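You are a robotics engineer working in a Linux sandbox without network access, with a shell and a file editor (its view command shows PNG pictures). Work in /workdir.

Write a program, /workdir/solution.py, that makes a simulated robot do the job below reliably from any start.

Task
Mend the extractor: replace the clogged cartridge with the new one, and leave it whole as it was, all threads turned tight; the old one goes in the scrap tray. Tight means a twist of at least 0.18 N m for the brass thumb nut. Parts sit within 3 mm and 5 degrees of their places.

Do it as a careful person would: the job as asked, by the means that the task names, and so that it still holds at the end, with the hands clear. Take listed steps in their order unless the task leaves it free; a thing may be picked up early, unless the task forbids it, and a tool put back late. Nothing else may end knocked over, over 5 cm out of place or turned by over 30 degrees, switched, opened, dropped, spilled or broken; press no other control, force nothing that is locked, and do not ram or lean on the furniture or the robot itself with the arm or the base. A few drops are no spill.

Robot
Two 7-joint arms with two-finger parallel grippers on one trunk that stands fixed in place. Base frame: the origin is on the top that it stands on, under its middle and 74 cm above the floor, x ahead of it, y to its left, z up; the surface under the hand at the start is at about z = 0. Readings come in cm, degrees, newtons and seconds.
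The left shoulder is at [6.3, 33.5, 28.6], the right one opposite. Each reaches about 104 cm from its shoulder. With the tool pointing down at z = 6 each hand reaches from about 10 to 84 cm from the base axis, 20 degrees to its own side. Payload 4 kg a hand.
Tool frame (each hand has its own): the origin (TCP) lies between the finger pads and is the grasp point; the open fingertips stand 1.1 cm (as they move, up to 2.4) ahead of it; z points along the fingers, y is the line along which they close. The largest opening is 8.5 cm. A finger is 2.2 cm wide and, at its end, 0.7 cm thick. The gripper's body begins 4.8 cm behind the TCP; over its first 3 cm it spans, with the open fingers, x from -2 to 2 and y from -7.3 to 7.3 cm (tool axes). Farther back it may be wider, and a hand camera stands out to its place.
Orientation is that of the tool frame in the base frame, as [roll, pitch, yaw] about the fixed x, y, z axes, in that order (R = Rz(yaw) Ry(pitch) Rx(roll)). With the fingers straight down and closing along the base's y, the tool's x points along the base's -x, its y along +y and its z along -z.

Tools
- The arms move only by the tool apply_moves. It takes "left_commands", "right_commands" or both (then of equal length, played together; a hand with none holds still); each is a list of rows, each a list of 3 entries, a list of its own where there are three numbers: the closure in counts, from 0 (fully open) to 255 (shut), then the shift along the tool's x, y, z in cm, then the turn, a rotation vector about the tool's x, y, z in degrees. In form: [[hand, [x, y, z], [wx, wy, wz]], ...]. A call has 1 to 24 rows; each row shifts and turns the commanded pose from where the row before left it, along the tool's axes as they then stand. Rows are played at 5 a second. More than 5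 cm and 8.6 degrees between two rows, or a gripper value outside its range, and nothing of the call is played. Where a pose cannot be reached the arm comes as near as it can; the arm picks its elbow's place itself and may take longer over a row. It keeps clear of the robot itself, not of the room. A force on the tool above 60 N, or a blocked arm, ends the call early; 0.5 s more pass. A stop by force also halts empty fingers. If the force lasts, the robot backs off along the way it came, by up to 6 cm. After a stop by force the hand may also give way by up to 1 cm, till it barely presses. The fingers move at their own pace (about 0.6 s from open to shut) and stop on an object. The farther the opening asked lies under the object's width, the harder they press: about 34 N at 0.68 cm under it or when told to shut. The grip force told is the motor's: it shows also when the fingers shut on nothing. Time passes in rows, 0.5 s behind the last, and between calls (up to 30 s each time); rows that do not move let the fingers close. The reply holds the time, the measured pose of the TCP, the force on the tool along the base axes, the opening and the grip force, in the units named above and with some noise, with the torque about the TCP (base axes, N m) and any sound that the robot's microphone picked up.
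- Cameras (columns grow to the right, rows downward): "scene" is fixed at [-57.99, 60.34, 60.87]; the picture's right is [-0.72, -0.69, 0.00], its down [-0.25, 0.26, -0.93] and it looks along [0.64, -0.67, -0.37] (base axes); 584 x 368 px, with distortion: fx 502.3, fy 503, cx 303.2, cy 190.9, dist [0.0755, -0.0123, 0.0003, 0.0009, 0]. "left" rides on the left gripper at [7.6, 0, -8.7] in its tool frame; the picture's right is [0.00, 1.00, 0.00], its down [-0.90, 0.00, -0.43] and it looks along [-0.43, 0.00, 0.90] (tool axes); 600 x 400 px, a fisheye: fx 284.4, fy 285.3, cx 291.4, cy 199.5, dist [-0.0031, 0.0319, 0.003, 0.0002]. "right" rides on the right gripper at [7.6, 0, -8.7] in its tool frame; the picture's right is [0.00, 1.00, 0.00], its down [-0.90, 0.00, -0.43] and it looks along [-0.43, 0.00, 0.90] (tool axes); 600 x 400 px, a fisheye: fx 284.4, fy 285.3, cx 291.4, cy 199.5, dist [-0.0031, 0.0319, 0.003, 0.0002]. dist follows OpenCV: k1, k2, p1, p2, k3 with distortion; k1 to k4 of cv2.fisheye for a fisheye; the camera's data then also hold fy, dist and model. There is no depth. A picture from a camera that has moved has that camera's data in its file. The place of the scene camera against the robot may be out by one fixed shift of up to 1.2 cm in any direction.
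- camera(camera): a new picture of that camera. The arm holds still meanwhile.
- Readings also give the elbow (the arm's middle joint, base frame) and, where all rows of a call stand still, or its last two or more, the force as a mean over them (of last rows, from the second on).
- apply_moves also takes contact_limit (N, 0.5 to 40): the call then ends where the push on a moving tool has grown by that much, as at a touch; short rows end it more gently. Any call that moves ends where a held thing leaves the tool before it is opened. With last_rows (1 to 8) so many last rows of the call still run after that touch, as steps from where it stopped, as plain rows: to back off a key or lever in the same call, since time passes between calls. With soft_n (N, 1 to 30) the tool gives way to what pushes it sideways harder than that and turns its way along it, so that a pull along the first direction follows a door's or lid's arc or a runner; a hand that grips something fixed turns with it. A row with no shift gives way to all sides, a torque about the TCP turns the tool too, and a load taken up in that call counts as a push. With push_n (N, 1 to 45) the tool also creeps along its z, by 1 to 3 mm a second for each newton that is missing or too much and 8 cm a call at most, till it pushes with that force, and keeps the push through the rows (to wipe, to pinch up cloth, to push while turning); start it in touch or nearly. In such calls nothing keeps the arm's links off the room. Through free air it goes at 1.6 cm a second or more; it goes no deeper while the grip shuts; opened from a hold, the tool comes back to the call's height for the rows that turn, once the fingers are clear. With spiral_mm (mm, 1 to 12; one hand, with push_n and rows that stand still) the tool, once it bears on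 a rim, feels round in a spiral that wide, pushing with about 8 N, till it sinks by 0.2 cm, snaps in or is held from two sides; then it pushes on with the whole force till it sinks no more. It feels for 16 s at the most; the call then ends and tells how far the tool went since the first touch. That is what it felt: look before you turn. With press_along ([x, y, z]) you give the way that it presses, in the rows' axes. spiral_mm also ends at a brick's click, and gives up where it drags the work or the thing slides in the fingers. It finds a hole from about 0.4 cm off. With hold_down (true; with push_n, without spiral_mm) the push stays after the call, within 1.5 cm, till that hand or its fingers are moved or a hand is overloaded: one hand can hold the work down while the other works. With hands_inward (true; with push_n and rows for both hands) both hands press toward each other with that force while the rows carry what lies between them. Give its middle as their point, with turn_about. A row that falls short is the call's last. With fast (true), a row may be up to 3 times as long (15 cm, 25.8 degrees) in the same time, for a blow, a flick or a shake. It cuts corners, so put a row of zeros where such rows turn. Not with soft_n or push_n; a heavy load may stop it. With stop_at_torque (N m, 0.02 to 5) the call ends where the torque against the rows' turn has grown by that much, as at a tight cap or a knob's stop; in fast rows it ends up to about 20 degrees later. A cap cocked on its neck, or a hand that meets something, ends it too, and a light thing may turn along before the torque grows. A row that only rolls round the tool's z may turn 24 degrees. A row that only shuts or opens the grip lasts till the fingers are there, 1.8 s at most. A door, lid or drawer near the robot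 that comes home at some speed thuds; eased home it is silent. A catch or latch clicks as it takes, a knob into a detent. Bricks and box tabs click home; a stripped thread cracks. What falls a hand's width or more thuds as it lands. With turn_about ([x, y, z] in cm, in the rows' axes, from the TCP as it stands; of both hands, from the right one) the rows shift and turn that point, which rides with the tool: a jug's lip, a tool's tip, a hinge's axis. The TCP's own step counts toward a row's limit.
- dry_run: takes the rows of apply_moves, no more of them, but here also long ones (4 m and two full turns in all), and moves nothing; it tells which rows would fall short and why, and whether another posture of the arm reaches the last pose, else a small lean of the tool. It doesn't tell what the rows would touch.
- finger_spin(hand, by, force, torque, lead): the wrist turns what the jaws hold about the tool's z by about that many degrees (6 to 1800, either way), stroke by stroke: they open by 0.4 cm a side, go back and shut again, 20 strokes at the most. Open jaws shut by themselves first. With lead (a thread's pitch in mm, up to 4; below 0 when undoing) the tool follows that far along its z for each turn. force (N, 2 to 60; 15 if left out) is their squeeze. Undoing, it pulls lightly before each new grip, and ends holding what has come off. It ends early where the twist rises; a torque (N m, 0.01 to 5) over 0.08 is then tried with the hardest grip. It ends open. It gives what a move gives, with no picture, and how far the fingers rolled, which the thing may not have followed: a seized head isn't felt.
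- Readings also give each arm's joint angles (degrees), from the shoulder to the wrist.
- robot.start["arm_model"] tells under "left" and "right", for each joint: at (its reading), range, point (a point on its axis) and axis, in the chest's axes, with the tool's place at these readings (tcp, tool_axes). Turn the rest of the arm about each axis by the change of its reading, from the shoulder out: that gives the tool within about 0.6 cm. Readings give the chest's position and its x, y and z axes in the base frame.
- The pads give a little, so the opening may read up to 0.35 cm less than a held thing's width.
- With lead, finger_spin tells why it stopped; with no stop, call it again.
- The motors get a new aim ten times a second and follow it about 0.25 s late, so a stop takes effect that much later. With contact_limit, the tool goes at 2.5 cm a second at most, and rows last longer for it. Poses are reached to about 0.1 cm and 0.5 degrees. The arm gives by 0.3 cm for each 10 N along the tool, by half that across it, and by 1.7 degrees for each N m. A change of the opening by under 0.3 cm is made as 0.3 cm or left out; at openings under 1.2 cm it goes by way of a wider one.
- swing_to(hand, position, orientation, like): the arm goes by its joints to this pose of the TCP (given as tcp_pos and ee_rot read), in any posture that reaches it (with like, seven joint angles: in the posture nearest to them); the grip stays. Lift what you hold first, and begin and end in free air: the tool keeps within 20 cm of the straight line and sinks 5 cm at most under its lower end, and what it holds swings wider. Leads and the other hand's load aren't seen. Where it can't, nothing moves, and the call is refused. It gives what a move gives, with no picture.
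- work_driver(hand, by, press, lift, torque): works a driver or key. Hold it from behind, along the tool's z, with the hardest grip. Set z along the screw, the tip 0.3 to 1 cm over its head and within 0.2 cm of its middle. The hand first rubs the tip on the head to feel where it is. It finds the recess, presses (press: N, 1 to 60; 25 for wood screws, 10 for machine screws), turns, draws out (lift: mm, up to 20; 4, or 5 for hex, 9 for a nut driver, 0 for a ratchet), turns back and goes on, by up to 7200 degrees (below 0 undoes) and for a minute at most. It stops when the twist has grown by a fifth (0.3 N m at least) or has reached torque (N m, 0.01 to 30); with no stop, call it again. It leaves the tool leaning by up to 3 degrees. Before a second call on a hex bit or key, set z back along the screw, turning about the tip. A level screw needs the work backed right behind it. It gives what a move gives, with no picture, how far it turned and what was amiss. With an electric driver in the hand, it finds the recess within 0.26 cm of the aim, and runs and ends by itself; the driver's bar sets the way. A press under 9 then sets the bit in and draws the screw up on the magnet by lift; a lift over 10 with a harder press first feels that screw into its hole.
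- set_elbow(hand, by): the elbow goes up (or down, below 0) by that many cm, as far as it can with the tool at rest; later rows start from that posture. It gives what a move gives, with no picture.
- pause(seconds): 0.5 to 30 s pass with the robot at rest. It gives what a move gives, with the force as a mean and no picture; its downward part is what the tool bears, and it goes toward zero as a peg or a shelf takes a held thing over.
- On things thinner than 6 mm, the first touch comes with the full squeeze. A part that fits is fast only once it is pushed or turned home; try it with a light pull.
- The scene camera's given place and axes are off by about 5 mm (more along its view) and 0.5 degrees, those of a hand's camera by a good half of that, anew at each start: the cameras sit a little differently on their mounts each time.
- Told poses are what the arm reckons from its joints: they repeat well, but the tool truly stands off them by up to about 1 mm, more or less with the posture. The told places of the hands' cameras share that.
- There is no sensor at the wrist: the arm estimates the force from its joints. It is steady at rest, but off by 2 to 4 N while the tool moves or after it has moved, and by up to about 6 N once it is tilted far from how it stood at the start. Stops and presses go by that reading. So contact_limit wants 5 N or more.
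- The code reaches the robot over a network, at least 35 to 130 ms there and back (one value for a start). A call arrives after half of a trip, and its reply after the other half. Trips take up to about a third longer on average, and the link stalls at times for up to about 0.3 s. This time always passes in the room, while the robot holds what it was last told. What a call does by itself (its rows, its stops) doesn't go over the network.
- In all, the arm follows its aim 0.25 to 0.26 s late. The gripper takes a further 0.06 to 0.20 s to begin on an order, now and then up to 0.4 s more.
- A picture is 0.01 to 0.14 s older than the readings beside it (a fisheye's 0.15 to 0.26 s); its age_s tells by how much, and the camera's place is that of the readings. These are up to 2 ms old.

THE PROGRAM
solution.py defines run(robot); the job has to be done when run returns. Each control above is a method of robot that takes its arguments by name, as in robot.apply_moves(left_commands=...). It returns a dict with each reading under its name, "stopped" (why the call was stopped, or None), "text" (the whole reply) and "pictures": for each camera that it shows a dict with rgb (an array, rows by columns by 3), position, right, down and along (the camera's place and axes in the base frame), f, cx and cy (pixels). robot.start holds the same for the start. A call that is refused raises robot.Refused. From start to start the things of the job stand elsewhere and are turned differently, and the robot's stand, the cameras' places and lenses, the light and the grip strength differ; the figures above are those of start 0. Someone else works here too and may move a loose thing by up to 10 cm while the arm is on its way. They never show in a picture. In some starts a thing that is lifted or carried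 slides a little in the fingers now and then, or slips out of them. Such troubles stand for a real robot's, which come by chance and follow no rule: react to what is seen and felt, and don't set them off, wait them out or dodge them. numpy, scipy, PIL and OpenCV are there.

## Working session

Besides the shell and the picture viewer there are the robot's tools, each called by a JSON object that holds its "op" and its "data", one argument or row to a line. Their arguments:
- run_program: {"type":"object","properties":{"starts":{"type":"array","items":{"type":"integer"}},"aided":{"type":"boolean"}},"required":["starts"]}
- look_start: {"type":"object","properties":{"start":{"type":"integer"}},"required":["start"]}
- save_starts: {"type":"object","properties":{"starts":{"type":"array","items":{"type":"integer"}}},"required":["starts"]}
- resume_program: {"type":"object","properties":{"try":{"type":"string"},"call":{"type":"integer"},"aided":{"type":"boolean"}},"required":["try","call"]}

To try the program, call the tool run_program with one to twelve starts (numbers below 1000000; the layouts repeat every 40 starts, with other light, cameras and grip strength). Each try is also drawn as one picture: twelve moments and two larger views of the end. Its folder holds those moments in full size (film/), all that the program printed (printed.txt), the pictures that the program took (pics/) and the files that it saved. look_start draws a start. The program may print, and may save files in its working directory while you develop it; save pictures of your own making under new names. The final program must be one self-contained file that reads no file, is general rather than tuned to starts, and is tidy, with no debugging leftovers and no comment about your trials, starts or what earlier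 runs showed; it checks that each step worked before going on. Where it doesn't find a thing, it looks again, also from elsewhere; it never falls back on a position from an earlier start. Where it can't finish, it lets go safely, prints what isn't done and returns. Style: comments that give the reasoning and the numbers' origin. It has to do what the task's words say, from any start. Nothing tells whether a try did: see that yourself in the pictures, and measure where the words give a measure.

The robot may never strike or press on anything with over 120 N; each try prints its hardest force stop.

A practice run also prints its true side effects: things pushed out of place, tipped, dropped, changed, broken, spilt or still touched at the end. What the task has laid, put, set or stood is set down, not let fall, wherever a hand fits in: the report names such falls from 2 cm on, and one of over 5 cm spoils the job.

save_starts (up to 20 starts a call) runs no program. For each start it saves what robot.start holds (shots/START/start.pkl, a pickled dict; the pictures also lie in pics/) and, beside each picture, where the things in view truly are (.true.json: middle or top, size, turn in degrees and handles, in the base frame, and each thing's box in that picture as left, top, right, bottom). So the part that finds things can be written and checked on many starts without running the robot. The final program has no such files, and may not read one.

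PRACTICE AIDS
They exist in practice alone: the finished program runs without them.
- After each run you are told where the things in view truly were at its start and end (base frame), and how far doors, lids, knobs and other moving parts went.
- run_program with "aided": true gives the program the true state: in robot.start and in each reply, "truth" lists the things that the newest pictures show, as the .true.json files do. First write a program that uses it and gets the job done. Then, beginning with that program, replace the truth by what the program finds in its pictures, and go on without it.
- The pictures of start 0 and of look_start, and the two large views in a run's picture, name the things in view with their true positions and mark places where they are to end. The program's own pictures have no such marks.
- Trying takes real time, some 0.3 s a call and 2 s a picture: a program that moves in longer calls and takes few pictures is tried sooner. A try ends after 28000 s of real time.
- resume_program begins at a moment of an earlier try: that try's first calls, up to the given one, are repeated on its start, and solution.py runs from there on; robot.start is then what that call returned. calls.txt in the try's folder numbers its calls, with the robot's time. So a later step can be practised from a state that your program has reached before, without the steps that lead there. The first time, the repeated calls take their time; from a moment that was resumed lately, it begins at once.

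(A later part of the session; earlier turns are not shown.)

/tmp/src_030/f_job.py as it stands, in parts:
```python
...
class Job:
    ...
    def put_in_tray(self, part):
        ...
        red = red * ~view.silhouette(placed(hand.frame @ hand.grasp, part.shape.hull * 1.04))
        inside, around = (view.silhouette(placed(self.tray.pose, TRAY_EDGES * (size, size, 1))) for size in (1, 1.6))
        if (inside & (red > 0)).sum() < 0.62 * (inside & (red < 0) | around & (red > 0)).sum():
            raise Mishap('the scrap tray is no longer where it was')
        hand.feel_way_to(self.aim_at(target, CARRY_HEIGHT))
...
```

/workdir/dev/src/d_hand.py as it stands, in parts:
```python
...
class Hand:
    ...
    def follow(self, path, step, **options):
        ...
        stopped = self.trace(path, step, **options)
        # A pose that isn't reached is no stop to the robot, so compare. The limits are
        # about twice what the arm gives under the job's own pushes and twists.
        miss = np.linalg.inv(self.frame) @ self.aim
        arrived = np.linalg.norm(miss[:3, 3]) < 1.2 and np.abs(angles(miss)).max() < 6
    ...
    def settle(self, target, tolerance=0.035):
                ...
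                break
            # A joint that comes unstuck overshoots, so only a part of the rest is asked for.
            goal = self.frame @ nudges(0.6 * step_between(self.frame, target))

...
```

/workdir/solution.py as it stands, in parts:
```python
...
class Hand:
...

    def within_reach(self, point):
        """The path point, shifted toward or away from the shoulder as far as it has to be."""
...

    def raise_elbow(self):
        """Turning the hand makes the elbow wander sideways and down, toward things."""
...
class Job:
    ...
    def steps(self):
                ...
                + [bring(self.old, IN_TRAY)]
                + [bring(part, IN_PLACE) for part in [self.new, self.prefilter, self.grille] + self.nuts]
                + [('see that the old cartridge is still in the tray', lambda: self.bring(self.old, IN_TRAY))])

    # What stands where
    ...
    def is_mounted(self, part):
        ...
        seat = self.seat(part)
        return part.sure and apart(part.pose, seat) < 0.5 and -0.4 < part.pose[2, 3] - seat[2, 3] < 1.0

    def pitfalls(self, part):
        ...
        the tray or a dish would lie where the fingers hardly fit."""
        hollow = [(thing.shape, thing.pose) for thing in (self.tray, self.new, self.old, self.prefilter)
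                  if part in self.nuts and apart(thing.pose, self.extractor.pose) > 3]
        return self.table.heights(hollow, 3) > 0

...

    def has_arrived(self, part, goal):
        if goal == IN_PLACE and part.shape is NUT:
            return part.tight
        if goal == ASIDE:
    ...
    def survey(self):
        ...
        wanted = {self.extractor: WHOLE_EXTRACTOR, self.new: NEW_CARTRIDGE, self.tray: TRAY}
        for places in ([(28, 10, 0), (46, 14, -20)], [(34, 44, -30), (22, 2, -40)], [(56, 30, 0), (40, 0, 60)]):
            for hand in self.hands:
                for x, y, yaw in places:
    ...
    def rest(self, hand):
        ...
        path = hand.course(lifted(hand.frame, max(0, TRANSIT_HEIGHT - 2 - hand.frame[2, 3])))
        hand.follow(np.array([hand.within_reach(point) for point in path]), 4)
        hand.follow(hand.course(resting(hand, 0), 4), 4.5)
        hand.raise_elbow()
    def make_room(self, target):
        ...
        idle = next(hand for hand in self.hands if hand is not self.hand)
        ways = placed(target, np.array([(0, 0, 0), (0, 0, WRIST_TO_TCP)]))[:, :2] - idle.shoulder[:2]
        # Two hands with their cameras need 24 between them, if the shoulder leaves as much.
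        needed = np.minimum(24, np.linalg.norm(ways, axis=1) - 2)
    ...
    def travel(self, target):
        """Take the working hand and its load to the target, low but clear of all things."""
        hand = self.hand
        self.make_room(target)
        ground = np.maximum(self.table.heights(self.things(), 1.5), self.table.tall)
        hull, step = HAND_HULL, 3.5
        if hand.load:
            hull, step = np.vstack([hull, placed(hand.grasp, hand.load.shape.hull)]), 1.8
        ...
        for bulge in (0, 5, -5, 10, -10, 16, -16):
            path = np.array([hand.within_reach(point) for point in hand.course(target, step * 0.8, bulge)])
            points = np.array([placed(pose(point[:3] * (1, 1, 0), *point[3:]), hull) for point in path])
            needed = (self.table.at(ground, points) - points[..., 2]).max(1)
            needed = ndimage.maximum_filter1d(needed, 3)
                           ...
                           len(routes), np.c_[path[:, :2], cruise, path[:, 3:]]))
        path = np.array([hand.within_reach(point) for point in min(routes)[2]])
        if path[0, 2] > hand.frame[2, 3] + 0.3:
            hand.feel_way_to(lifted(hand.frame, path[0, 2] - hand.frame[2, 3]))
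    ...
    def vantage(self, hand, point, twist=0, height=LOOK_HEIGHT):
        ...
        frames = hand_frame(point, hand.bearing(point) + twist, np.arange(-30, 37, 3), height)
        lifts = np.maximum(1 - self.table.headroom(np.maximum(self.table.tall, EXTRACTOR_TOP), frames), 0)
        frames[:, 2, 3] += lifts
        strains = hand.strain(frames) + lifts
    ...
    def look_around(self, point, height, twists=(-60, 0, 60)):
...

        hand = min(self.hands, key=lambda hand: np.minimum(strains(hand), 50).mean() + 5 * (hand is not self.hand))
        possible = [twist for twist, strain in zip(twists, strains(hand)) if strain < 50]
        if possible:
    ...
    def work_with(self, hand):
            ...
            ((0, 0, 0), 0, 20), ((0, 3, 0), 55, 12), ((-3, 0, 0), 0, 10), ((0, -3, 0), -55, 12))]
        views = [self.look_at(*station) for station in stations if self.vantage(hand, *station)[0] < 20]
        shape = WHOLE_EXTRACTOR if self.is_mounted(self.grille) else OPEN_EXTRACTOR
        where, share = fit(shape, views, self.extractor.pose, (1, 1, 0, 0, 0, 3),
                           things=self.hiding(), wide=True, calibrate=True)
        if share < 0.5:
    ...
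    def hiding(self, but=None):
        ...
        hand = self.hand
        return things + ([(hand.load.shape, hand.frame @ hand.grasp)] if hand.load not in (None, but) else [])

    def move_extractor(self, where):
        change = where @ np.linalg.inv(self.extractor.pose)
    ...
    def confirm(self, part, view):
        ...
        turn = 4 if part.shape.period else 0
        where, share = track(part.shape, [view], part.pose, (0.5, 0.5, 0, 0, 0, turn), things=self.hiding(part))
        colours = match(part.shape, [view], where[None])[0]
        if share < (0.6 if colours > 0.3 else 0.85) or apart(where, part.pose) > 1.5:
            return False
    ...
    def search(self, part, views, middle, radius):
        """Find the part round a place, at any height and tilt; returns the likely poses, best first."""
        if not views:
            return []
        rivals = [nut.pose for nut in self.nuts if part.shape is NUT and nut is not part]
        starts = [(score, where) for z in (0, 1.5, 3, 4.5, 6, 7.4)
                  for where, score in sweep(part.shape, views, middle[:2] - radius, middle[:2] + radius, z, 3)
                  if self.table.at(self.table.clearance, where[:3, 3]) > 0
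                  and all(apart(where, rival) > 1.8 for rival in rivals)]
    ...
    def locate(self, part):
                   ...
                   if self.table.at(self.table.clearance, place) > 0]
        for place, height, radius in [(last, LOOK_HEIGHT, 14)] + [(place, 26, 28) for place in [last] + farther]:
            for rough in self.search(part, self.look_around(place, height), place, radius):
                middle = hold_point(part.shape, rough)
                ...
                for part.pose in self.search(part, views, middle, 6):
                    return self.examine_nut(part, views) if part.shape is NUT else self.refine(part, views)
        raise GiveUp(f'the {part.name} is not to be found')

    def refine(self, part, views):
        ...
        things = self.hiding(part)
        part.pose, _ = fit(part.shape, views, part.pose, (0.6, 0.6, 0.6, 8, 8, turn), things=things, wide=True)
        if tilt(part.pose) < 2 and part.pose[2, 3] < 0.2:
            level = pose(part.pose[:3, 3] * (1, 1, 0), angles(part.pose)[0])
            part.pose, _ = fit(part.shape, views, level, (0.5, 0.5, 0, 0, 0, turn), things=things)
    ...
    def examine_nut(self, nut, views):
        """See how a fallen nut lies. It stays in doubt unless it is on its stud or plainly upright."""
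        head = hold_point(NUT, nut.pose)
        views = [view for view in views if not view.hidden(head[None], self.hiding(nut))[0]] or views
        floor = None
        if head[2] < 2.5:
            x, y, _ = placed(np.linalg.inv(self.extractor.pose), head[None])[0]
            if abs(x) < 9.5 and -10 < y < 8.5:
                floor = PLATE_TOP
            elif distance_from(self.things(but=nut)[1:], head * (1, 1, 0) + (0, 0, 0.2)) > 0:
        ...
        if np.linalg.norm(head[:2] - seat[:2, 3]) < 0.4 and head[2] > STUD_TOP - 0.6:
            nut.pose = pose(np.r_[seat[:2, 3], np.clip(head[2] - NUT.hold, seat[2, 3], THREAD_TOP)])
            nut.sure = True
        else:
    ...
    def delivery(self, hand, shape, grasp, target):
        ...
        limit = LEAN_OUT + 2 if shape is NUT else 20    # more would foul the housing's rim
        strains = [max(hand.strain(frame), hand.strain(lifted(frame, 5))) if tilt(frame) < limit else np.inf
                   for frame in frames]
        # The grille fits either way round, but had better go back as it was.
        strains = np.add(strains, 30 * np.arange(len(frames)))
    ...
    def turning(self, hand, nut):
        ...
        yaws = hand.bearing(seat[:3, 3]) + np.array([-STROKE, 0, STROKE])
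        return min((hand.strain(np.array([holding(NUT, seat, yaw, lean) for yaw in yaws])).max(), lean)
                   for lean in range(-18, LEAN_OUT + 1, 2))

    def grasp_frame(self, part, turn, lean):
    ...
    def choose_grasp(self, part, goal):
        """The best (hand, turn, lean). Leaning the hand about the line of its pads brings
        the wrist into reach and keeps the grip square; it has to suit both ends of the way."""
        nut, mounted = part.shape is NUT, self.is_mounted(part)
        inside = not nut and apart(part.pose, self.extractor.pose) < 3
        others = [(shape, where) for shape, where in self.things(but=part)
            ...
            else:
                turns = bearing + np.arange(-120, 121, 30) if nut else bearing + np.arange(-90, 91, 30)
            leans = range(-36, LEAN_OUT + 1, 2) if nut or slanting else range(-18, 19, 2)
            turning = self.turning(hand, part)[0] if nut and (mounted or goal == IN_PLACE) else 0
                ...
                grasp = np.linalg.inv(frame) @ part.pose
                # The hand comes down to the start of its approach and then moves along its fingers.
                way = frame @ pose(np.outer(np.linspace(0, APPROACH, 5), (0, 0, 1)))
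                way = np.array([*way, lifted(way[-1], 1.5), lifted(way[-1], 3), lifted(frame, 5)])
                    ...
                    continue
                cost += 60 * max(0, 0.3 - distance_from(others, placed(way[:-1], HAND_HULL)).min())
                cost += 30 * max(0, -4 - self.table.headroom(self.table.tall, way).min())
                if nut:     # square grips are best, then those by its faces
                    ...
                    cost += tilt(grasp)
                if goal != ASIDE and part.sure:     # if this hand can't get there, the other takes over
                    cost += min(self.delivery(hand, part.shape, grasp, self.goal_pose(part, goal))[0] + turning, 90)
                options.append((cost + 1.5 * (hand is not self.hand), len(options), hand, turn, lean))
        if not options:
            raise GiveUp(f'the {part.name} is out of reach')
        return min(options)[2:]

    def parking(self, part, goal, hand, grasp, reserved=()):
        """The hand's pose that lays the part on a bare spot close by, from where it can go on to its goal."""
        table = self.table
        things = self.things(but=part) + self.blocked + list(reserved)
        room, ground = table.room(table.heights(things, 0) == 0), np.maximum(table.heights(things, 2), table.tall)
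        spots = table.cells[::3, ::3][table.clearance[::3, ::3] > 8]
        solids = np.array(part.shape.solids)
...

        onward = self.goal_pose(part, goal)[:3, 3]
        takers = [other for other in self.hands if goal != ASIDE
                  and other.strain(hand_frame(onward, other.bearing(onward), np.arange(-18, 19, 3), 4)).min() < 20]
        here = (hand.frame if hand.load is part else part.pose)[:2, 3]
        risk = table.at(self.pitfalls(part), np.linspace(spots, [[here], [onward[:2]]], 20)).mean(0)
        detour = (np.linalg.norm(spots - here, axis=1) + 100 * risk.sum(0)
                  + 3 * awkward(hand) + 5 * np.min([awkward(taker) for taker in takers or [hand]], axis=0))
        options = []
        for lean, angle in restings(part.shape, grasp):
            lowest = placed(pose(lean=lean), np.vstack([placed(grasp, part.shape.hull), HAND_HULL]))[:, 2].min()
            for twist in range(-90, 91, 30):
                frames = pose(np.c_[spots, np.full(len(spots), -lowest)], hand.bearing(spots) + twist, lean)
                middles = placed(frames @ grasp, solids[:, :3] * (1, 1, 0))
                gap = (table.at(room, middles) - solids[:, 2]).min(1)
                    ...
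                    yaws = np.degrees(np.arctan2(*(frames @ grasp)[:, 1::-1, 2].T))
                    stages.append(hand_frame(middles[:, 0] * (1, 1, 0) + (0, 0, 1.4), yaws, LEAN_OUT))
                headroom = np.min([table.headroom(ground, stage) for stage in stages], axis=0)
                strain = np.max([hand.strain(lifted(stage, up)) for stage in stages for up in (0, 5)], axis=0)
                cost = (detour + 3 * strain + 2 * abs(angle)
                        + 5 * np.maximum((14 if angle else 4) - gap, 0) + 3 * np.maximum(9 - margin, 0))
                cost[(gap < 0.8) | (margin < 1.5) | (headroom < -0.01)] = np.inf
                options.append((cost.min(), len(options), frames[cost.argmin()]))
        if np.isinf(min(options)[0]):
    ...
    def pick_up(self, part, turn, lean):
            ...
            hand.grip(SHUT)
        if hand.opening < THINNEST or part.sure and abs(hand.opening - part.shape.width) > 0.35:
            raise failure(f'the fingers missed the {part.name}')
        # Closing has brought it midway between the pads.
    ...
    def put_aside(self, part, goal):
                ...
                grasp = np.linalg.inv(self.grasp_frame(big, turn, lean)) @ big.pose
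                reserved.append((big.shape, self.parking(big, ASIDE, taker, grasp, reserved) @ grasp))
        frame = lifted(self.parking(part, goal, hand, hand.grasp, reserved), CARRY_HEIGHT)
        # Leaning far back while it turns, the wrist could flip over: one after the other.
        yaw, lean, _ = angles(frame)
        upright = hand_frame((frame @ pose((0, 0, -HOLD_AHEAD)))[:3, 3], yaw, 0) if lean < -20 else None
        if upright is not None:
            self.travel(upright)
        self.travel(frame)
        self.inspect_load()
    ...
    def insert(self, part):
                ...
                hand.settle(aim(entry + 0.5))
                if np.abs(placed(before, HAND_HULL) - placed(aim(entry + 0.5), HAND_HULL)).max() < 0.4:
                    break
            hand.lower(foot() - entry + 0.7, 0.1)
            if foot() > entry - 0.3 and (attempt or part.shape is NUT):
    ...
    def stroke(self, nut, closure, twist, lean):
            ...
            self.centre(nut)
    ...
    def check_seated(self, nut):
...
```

```bash
cd /workdir && cat > /tmp/tidy2.py <<'EOF'
exec(open('dev/ed.py').read())
sub(D,
("""        # A pose that isn't reached is no stop to the robot, so compare. The limits are
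        # about twice what the arm gives under the job's own pushes and twists.
""","""        # A pose that isn't reached is no stop to the robot, so compare. By these limits
        # the arm would give under 40 N or 3.5 N m, far more than any step needs.
"""),
("""            # A joint that comes unstuck overshoots, so only a part of the rest is asked for.
""","""            # Asking for only a part of what is left keeps the hand from hunting to and fro.
"""))
sub(F,
("""                + [bring(part, IN_PLACE) for part in [self.new, self.prefilter, self.grille] + self.nuts]
                + [('see that the old cartridge is still in the tray', lambda: self.bring(self.old, IN_TRAY))])
""","""                + [bring(part, IN_PLACE) for part in [self.new, self.prefilter, self.grille]]
                + [bring(nut, IN_PLACE) for nut in self.nuts]
                + [('see that the old cartridge is still in the tray',
                    lambda: self.bring(self.old, IN_TRAY))])
"""),
("""        return part.sure and apart(part.pose, seat) < 0.5 and -0.4 < part.pose[2, 3] - seat[2, 3] < 1.0
""","""        above = part.pose[2, 3] - seat[2, 3]
        return part.sure and apart(part.pose, seat) < 0.5 and -0.4 < above < 1.0
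"""),
("""        hollow = [(thing.shape, thing.pose) for thing in (self.tray, self.new, self.old, self.prefilter)
""","""        hollow = [(thing.shape, thing.pose)
                  for thing in (self.tray, self.new, self.old, self.prefilter)
"""),
("""    def has_arrived(self, part, goal):
""","""    def has_arrived(self, part, goal):
        \"\"\"The limits keep within the task's 0.3 cm and 5 degrees.\"\"\"
"""),
("""        for places in ([(28, 10, 0), (46, 14, -20)], [(34, 44, -30), (22, 2, -40)], [(56, 30, 0), (40, 0, 60)]):
""","""        # As (x, y, yaw) for the left hand: the table's middle, its sides, its far edge.
        for places in ([(28, 10, 0), (46, 14, -20)], [(34, 44, -30), (22, 2, -40)],
                       [(56, 30, 0), (40, 0, 60)]):
"""),
("""        ways = placed(target, np.array([(0, 0, 0), (0, 0, WRIST_TO_TCP)]))[:, :2] - idle.shoulder[:2]
""","""        tcp_and_wrist = placed(target, np.array([(0, 0, 0), (0, 0, WRIST_TO_TCP)]))
        ways = tcp_and_wrist[:, :2] - idle.shoulder[:2]
"""),
("""        \"\"\"Take the working hand and its load to the target, low but clear of all things.\"\"\"
""","""        \"\"\"Take the working hand and its load to the target, low but clear of all things.

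        Of a straight route and some bowed ones the cheapest is taken. The cost is its length
        and what else makes a slip worse: height, the table's edge, and hollows below.
        \"\"\"
"""),
("""            path = np.array([hand.within_reach(point) for point in hand.course(target, step * 0.8, bulge)])
            points = np.array([placed(pose(point[:3] * (1, 1, 0), *point[3:]), hull) for point in path])
""","""            path = hand.reachable(hand.course(target, step * 0.8, bulge))
            points = np.array([placed(pose(point[:3] * (1, 1, 0), *point[3:]), hull)
                               for point in path])
"""),
("""        path = np.array([hand.within_reach(point) for point in min(routes)[2]])
""","""        path = hand.reachable(min(routes)[2])
"""),
("""        hand.follow(np.array([hand.within_reach(point) for point in path]), 4)
""","""        hand.follow(hand.reachable(path), 4)
"""),
("""        lifts = np.maximum(1 - self.table.headroom(np.maximum(self.table.tall, EXTRACTOR_TOP), frames), 0)
""","""        ground = np.maximum(self.table.tall, EXTRACTOR_TOP)
        lifts = np.maximum(1 - self.table.headroom(ground, frames), 0)
"""),
("""        hand = min(self.hands, key=lambda hand: np.minimum(strains(hand), 50).mean() + 5 * (hand is not self.hand))
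""","""        def effort(hand):       # changing hands counts as much as a lean of 10 degrees
            return np.minimum(strains(hand), 50).mean() + 5 * (hand is not self.hand)

        hand = min(self.hands, key=effort)
"""),
("""        views = [self.look_at(*station) for station in stations if self.vantage(hand, *station)[0] < 20]
        shape = WHOLE_EXTRACTOR if self.is_mounted(self.grille) else OPEN_EXTRACTOR
        where, share = fit(shape, views, self.extractor.pose, (1, 1, 0, 0, 0, 3),
""","""        views = [self.look_at(*station) for station in stations
                 if self.vantage(hand, *station)[0] < 20]
        where, share = fit(self.extractor_shape(), views, self.extractor.pose, (1, 1, 0, 0, 0, 3),
"""),
("""        return things + ([(hand.load.shape, hand.frame @ hand.grasp)] if hand.load not in (None, but) else [])

""","""        if hand.load not in (None, but):
            things.append((hand.load.shape, hand.frame @ hand.grasp))
        return things

    def extractor_shape(self):
        return WHOLE_EXTRACTOR if self.is_mounted(self.grille) else OPEN_EXTRACTOR

"""),
("""        shape = WHOLE_EXTRACTOR if self.is_mounted(self.grille) else OPEN_EXTRACTOR
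        where, share = fit(shape, [view], self.extractor.pose, (0.2, 0.2, 0, 0, 0, 0.4), things=self.hiding())
""","""        where, share = fit(self.extractor_shape(), [view], self.extractor.pose,
                           (0.2, 0.2, 0, 0, 0, 0.4), things=self.hiding())
"""),
("""        where, share = track(part.shape, [view], part.pose, (0.5, 0.5, 0, 0, 0, turn), things=self.hiding(part))
""","""        where, share = track(part.shape, [view], part.pose, (0.5, 0.5, 0, 0, 0, turn),
                             things=self.hiding(part))
"""),
("""        \"\"\"Find the part round a place, at any height and tilt; returns the likely poses, best first.\"\"\"
""","""        \"\"\"The likely poses of the part round a place, best first, at any height and tilt.\"\"\"
"""),
("""        starts = [(score, where) for z in (0, 1.5, 3, 4.5, 6, 7.4)
                  for where, score in sweep(part.shape, views, middle[:2] - radius, middle[:2] + radius, z, 3)
""","""        low, high = middle[:2] - radius, middle[:2] + radius
        starts = [(score, where) for z in (0, 1.5, 3, 4.5, 6, STUD_TOP)
                  for where, score in sweep(part.shape, views, low, high, z, 3)
"""),
("""        for place, height, radius in [(last, LOOK_HEIGHT, 14)] + [(place, 26, 28) for place in [last] + farther]:
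""","""        # First as far as someone may have moved it (10), then as far as it may have rolled.
        areas = [(last, LOOK_HEIGHT, 14)] + [(place, 26, 28) for place in [last] + farther]
        for place, height, radius in areas:
"""),
("""                    return self.examine_nut(part, views) if part.shape is NUT else self.refine(part, views)
""","""                    return (self.examine_nut if part.shape is NUT else self.refine)(part, views)
"""),
("""        part.pose, _ = fit(part.shape, views, part.pose, (0.6, 0.6, 0.6, 8, 8, turn), things=things, wide=True)
""","""        part.pose, _ = fit(part.shape, views, part.pose, (0.6, 0.6, 0.6, 8, 8, turn),
                           things=things, wide=True)
"""),
("""        \"\"\"See how a fallen nut lies. It stays in doubt unless it is on its stud or plainly upright.\"\"\"
""","""        \"\"\"See how a fallen nut lies. That stays in doubt unless it is on its stud or upright.\"\"\"
"""),
("""        views = [view for view in views if not view.hidden(head[None], self.hiding(nut))[0]] or views
""","""        things = self.hiding(nut)
        views = [view for view in views if not view.hidden(head[None], things)[0]] or views
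"""),
("""            if abs(x) < 9.5 and -10 < y < 8.5:
""","""            if abs(x) < 9.5 and -10 < y < 8.5:      # on the base plate
"""),
("""            nut.pose = pose(np.r_[seat[:2, 3], np.clip(head[2] - NUT.hold, seat[2, 3], THREAD_TOP)])
""","""            foot = np.clip(head[2] - NUT.hold, seat[2, 3], THREAD_TOP)
            nut.pose = pose(np.r_[seat[:2, 3], foot])
"""),
("""        strains = [max(hand.strain(frame), hand.strain(lifted(frame, 5))) if tilt(frame) < limit else np.inf
                   for frame in frames]
""","""        strains = [max(hand.strain(frame), hand.strain(lifted(frame, 5)))
                   if tilt(frame) < limit else np.inf for frame in frames]
"""),
("""        return min((hand.strain(np.array([holding(NUT, seat, yaw, lean) for yaw in yaws])).max(), lean)
                   for lean in range(-18, LEAN_OUT + 1, 2))
""","""        return min((max(hand.strain(holding(NUT, seat, yaw, lean)) for yaw in yaws), lean)
                   for lean in range(-18, LEAN_OUT + 1, 2))
"""),
("""        the wrist into reach and keeps the grip square; it has to suit both ends of the way.\"\"\"
""","""        the wrist into reach and keeps the grip square; it has to suit both ends of the way.
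        Costs are on the scale of Hand.strain(), with touching things far the dearest.\"\"\"
"""),
("""                turns = bearing + np.arange(-120, 121, 30) if nut else bearing + np.arange(-90, 91, 30)
""","""                turns = bearing + (np.arange(-120, 121, 30) if nut else np.arange(-90, 91, 30))
"""),
("""                # The hand comes down to the start of its approach and then moves along its fingers.
""","""                # The hand comes down to where its approach starts, then goes along its fingers.
"""),
("""                cost += 60 * max(0, 0.3 - distance_from(others, placed(way[:-1], HAND_HULL)).min())
""","""                gap = distance_from(others, placed(way[:-1], HAND_HULL)).min()
                cost += 60 * max(0, 0.3 - gap)
"""),
("""                if goal != ASIDE and part.sure:     # if this hand can't get there, the other takes over
                    cost += min(self.delivery(hand, part.shape, grasp, self.goal_pose(part, goal))[0] + turning, 90)
                options.append((cost + 1.5 * (hand is not self.hand), len(options), hand, turn, lean))
""","""                if goal != ASIDE and part.sure:
                    strain, _ = self.delivery(hand, part.shape, grasp, self.goal_pose(part, goal))
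                    cost += min(strain + turning, 90)   # at worst the other hand takes it over
                cost += 1.5 * (hand is not self.hand)
                options.append((cost, len(options), hand, turn, lean))
"""),
("""        \"\"\"The hand's pose that lays the part on a bare spot close by, from where it can go on to its goal.\"\"\"
""","""        \"\"\"The hand's pose that lays the part on a bare spot, handy for going on to its goal.

        Costs count as cm of way. A good spot has 4 free all round (14 if the hand must come
        in aslant afterwards) and lies 9 from the table's edge and from all strange things.
        \"\"\"
"""),
("""        room, ground = table.room(table.heights(things, 0) == 0), np.maximum(table.heights(things, 2), table.tall)
""","""        room = table.room(table.heights(things, 0) == 0)
        ground = np.maximum(table.heights(things, 2), table.tall)
"""),
("""        onward = self.goal_pose(part, goal)[:3, 3]
        takers = [other for other in self.hands if goal != ASIDE
                  and other.strain(hand_frame(onward, other.bearing(onward), np.arange(-18, 19, 3), 4)).min() < 20]
""","""        def reaches(hand, point):
            frames = hand_frame(point, hand.bearing(point), np.arange(-18, 19, 3), 4)
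            return hand.strain(frames).min() < 20

        onward = self.goal_pose(part, goal)[:3, 3]
        takers = [other for other in self.hands if goal != ASIDE and reaches(other, onward)]
"""),
("""        risk = table.at(self.pitfalls(part), np.linspace(spots, [[here], [onward[:2]]], 20)).mean(0)
        detour = (np.linalg.norm(spots - here, axis=1) + 100 * risk.sum(0)
                  + 3 * awkward(hand) + 5 * np.min([awkward(taker) for taker in takers or [hand]], axis=0))
        options = []
        for lean, angle in restings(part.shape, grasp):
            lowest = placed(pose(lean=lean), np.vstack([placed(grasp, part.shape.hull), HAND_HULL]))[:, 2].min()
            for twist in range(-90, 91, 30):
                frames = pose(np.c_[spots, np.full(len(spots), -lowest)], hand.bearing(spots) + twist, lean)
""","""        ways = np.linspace(spots, [[here], [onward[:2]]], 20)
        risk = table.at(self.pitfalls(part), ways).mean(0).sum(0)
        detour = (np.linalg.norm(spots - here, axis=1) + 100 * risk + 3 * awkward(hand)
                  + 5 * np.min([awkward(taker) for taker in takers or [hand]], axis=0))
        hull = np.vstack([placed(grasp, part.shape.hull), HAND_HULL])
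        options = []
        for lean, angle in restings(part.shape, grasp):
            places = np.c_[spots, np.full(len(spots), -placed(pose(lean=lean), hull)[:, 2].min())]
            for twist in range(-90, 91, 30):
                frames = pose(places, hand.bearing(spots) + twist, lean)
"""),
("""                    stages.append(hand_frame(middles[:, 0] * (1, 1, 0) + (0, 0, 1.4), yaws, LEAN_OUT))
""","""                    heads = middles[:, 0] * (1, 1, 0) + (0, 0, 1.4)
                    stages.append(hand_frame(heads, yaws, LEAN_OUT))
"""),
("""                strain = np.max([hand.strain(lifted(stage, up)) for stage in stages for up in (0, 5)], axis=0)
                cost = (detour + 3 * strain + 2 * abs(angle)
                        + 5 * np.maximum((14 if angle else 4) - gap, 0) + 3 * np.maximum(9 - margin, 0))
""","""                strain = np.max([hand.strain(lifted(stage, up))
                                 for stage in stages for up in (0, 5)], axis=0)
                cost = (detour + 3 * strain + 2 * abs(angle) + 3 * np.maximum(9 - margin, 0)
                        + 5 * np.maximum((14 if angle else 4) - gap, 0))
"""),
("""        if hand.opening < THINNEST or part.sure and abs(hand.opening - part.shape.width) > 0.35:
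""","""        # The pads give by up to 0.35.
        if hand.opening < THINNEST or part.sure and abs(hand.opening - part.shape.width) > 0.35:
"""),
("""                reserved.append((big.shape, self.parking(big, ASIDE, taker, grasp, reserved) @ grasp))
""","""                spot = self.parking(big, ASIDE, taker, grasp, reserved) @ grasp
                reserved.append((big.shape, spot))
"""),
("""        upright = hand_frame((frame @ pose((0, 0, -HOLD_AHEAD)))[:3, 3], yaw, 0) if lean < -20 else None
        if upright is not None:
            self.travel(upright)
""","""        upright = hand_frame((frame @ pose((0, 0, -HOLD_AHEAD)))[:3, 3], yaw, 0)
        if lean < -20:
            self.travel(upright)
"""),
("""        if upright is not None:
            hand.move(upright)
""","""        if lean < -20:
            hand.move(upright)
"""),
("""        inside, around = (view.silhouette(placed(self.tray.pose, TRAY_EDGES * (size, size, 1))) for size in (1, 1.6))
""","""        inside, around = (view.silhouette(placed(self.tray.pose, TRAY_EDGES * (size, size, 1)))
                          for size in (1, 1.6))
"""),
("""                if np.abs(placed(before, HAND_HULL) - placed(aim(entry + 0.5), HAND_HULL)).max() < 0.4:
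                    break
""","""                change = placed(before, HAND_HULL) - placed(aim(entry + 0.5), HAND_HULL)
                if np.abs(change).max() < 0.4:
                    break
"""),
("""        start, end = hand.course(holding(NUT, nut.pose, hand.bearing(nut.pose[:3, 3]) + twist, lean), here=here)
""","""        target = holding(NUT, nut.pose, hand.bearing(nut.pose[:3, 3]) + twist, lean)
        start, end = hand.course(target, here=here)
"""),
("""        nut.pose, share = fit(NUT, views, nut.pose, (0.3, 0.3, 0.5, 0, 0, 0), things=self.hiding(nut), wide=True)
""","""        nut.pose, share = fit(NUT, views, nut.pose, (0.3, 0.3, 0.5, 0, 0, 0),
                              things=self.hiding(nut), wide=True)
"""),
)
between(D,"    def within_reach(self, point):","    def raise_elbow",'''    def reachable(self, path):
        """The path, shifted toward or away from the shoulder where it has to be."""
        span = self.span(pose(path[:, :3], *path[:, 3:].T))
        radius = np.hypot(span[:, 0], span[:, 1])
        limits = [np.sqrt(np.maximum(limit ** 2 - span[:, 2] ** 2, 0))
                  for limit in (NEAREST_WRIST, FARTHEST_WRIST)]
        path = path.copy()
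        path[:, :2] += span[:, :2] * (np.clip(radius, *limits) / radius - 1)[:, None]
        return path

''')
EOF
python3 /tmp/tidy2.py && awk 'length>100 {print FILENAME":"FNR": "length": "$0}' dev/src/*.py; bash dev/build.sh; grep -n within_reach dev/src/*.py dev/*.py | head
cat > /tmp/unused.py <<'EOF'
import ast,collections,builtins,symtable
src=open('/workdir/solution.py').read(); t=ast.parse(src)
defs=set()
for n in ast.walk(t):
    if isinstance(n,(ast.FunctionDef,ast.ClassDef)): defs.add(n.name)
    if isinstance(n,ast.Name) and isinstance(n.ctx,ast.Store): defs.add(n.id)
    if isinstance(n,ast.Attribute) and isinstance(n.ctx,ast.Store): defs.add(n.attr)
    if isinstance(n,ast.arg): defs.add(n.arg)
    if isinstance(n,ast.alias): defs.add(n.asname or n.name)
use=collections.Counter()
for n in ast.walk(t):
    if isinstance(n,ast.Name) and isinstance(n.ctx,ast.Load): use[n.id]+=1
    if isinstance(n,ast.Attribute) and isinstance(n.ctx,ast.Load): use[n.attr]+=1
print('unused',sorted(d for d in defs if not use[d]))
st=symtable.symtable(src,'s','exec'); top={s.get_name() for s in st.get_symbols() if s.is_assigned() or s.is_imported()}
def walk(s):
    for y in s.get_symbols():
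        if y.is_global() and y.get_name() not in top and not hasattr(builtins,y.get_name()): print('undefined',s.get_name(),y.get_name())
    for c in s.get_children(): walk(c)
walk(st)
EOF
python3 /tmp/unused.py
```

```text
1811 solution.py
unused ['_', '__init__', 'run']
```

```bash
cd /workdir && cat /tmp/src_030/[a-f]_*.py > /tmp/oldsol.py && cat > /tmp/eq.py <<'EOF'
import sys,pickle,numpy as np,glob,importlib.util
def load(p,n):
    s=importlib.util.spec_from_file_location(n,p); m=importlib.util.module_from_spec(s); s.loader.exec_module(m); return m
O=load('/tmp/oldsol.py','o'); N=load('/workdir/solution.py','n')
class R: pass
for f in sorted(glob.glob('shots/*/start.pkl'))[:3]:
    r=R(); r.start=pickle.load(open(f,'rb'))
    res=[]
    for M in (O,N):
        h=M.Hand(r,'left'); path=h.course(M.pose((95,10,5),20,10),3,5)
        p=h.reachable(path) if M is N else np.array([h.within_reach(x) for x in path])
        path2=h.course(M.pose((10,30,5),20,10),3,5)
        p2=h.reachable(path2) if M is N else np.array([h.within_reach(x) for x in path2])
        v=M.View(r.start['pictures']['left'],h)
        w,s=M.sweep(M.WHOLE_EXTRACTOR,[v,v],(0,-60),(70,60))[0]
        T,q=M.fit(M.WHOLE_EXTRACTOR,[v],w,(1,1,0,0,0,3),wide=True,calibrate=True)
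        res.append(np.r_[p.ravel(),p2.ravel(),T.ravel(),q,s,v.clear.sum(),v.contrast('brass').sum()])
    print(f,np.abs(res[0]-res[1]).max(),res[1][-4:-2])
EOF
python3 /tmp/eq.py; grep -n "print(\|open(\|pickle\|truth" solution.py
```

```text
shots/0/start.pkl 1.4210854715202004e-14 [0.98214286 0.27026826]
shots/1/start.pkl 3.552713678800501e-15 [0.91017964 0.93961851]
shots/10/start.pkl 2.842170943040401e-14 [0.5308642 0.3150296]
1306:        print(f'searching for the {part.name}')
1520:                print(mishap)
1532:            print(mishap)
1541:            print(mishap)
1762:                    print(f'the {nut.name} bears a twist of {np.mean(twists):.2f} N m')
1802:            print('done:', steps.pop(0)[0])
1804:        print(f'Stopped: {trouble}. Not done: ' + '; '.join(name for name, _ in steps))
1811:            print(mishap)
```

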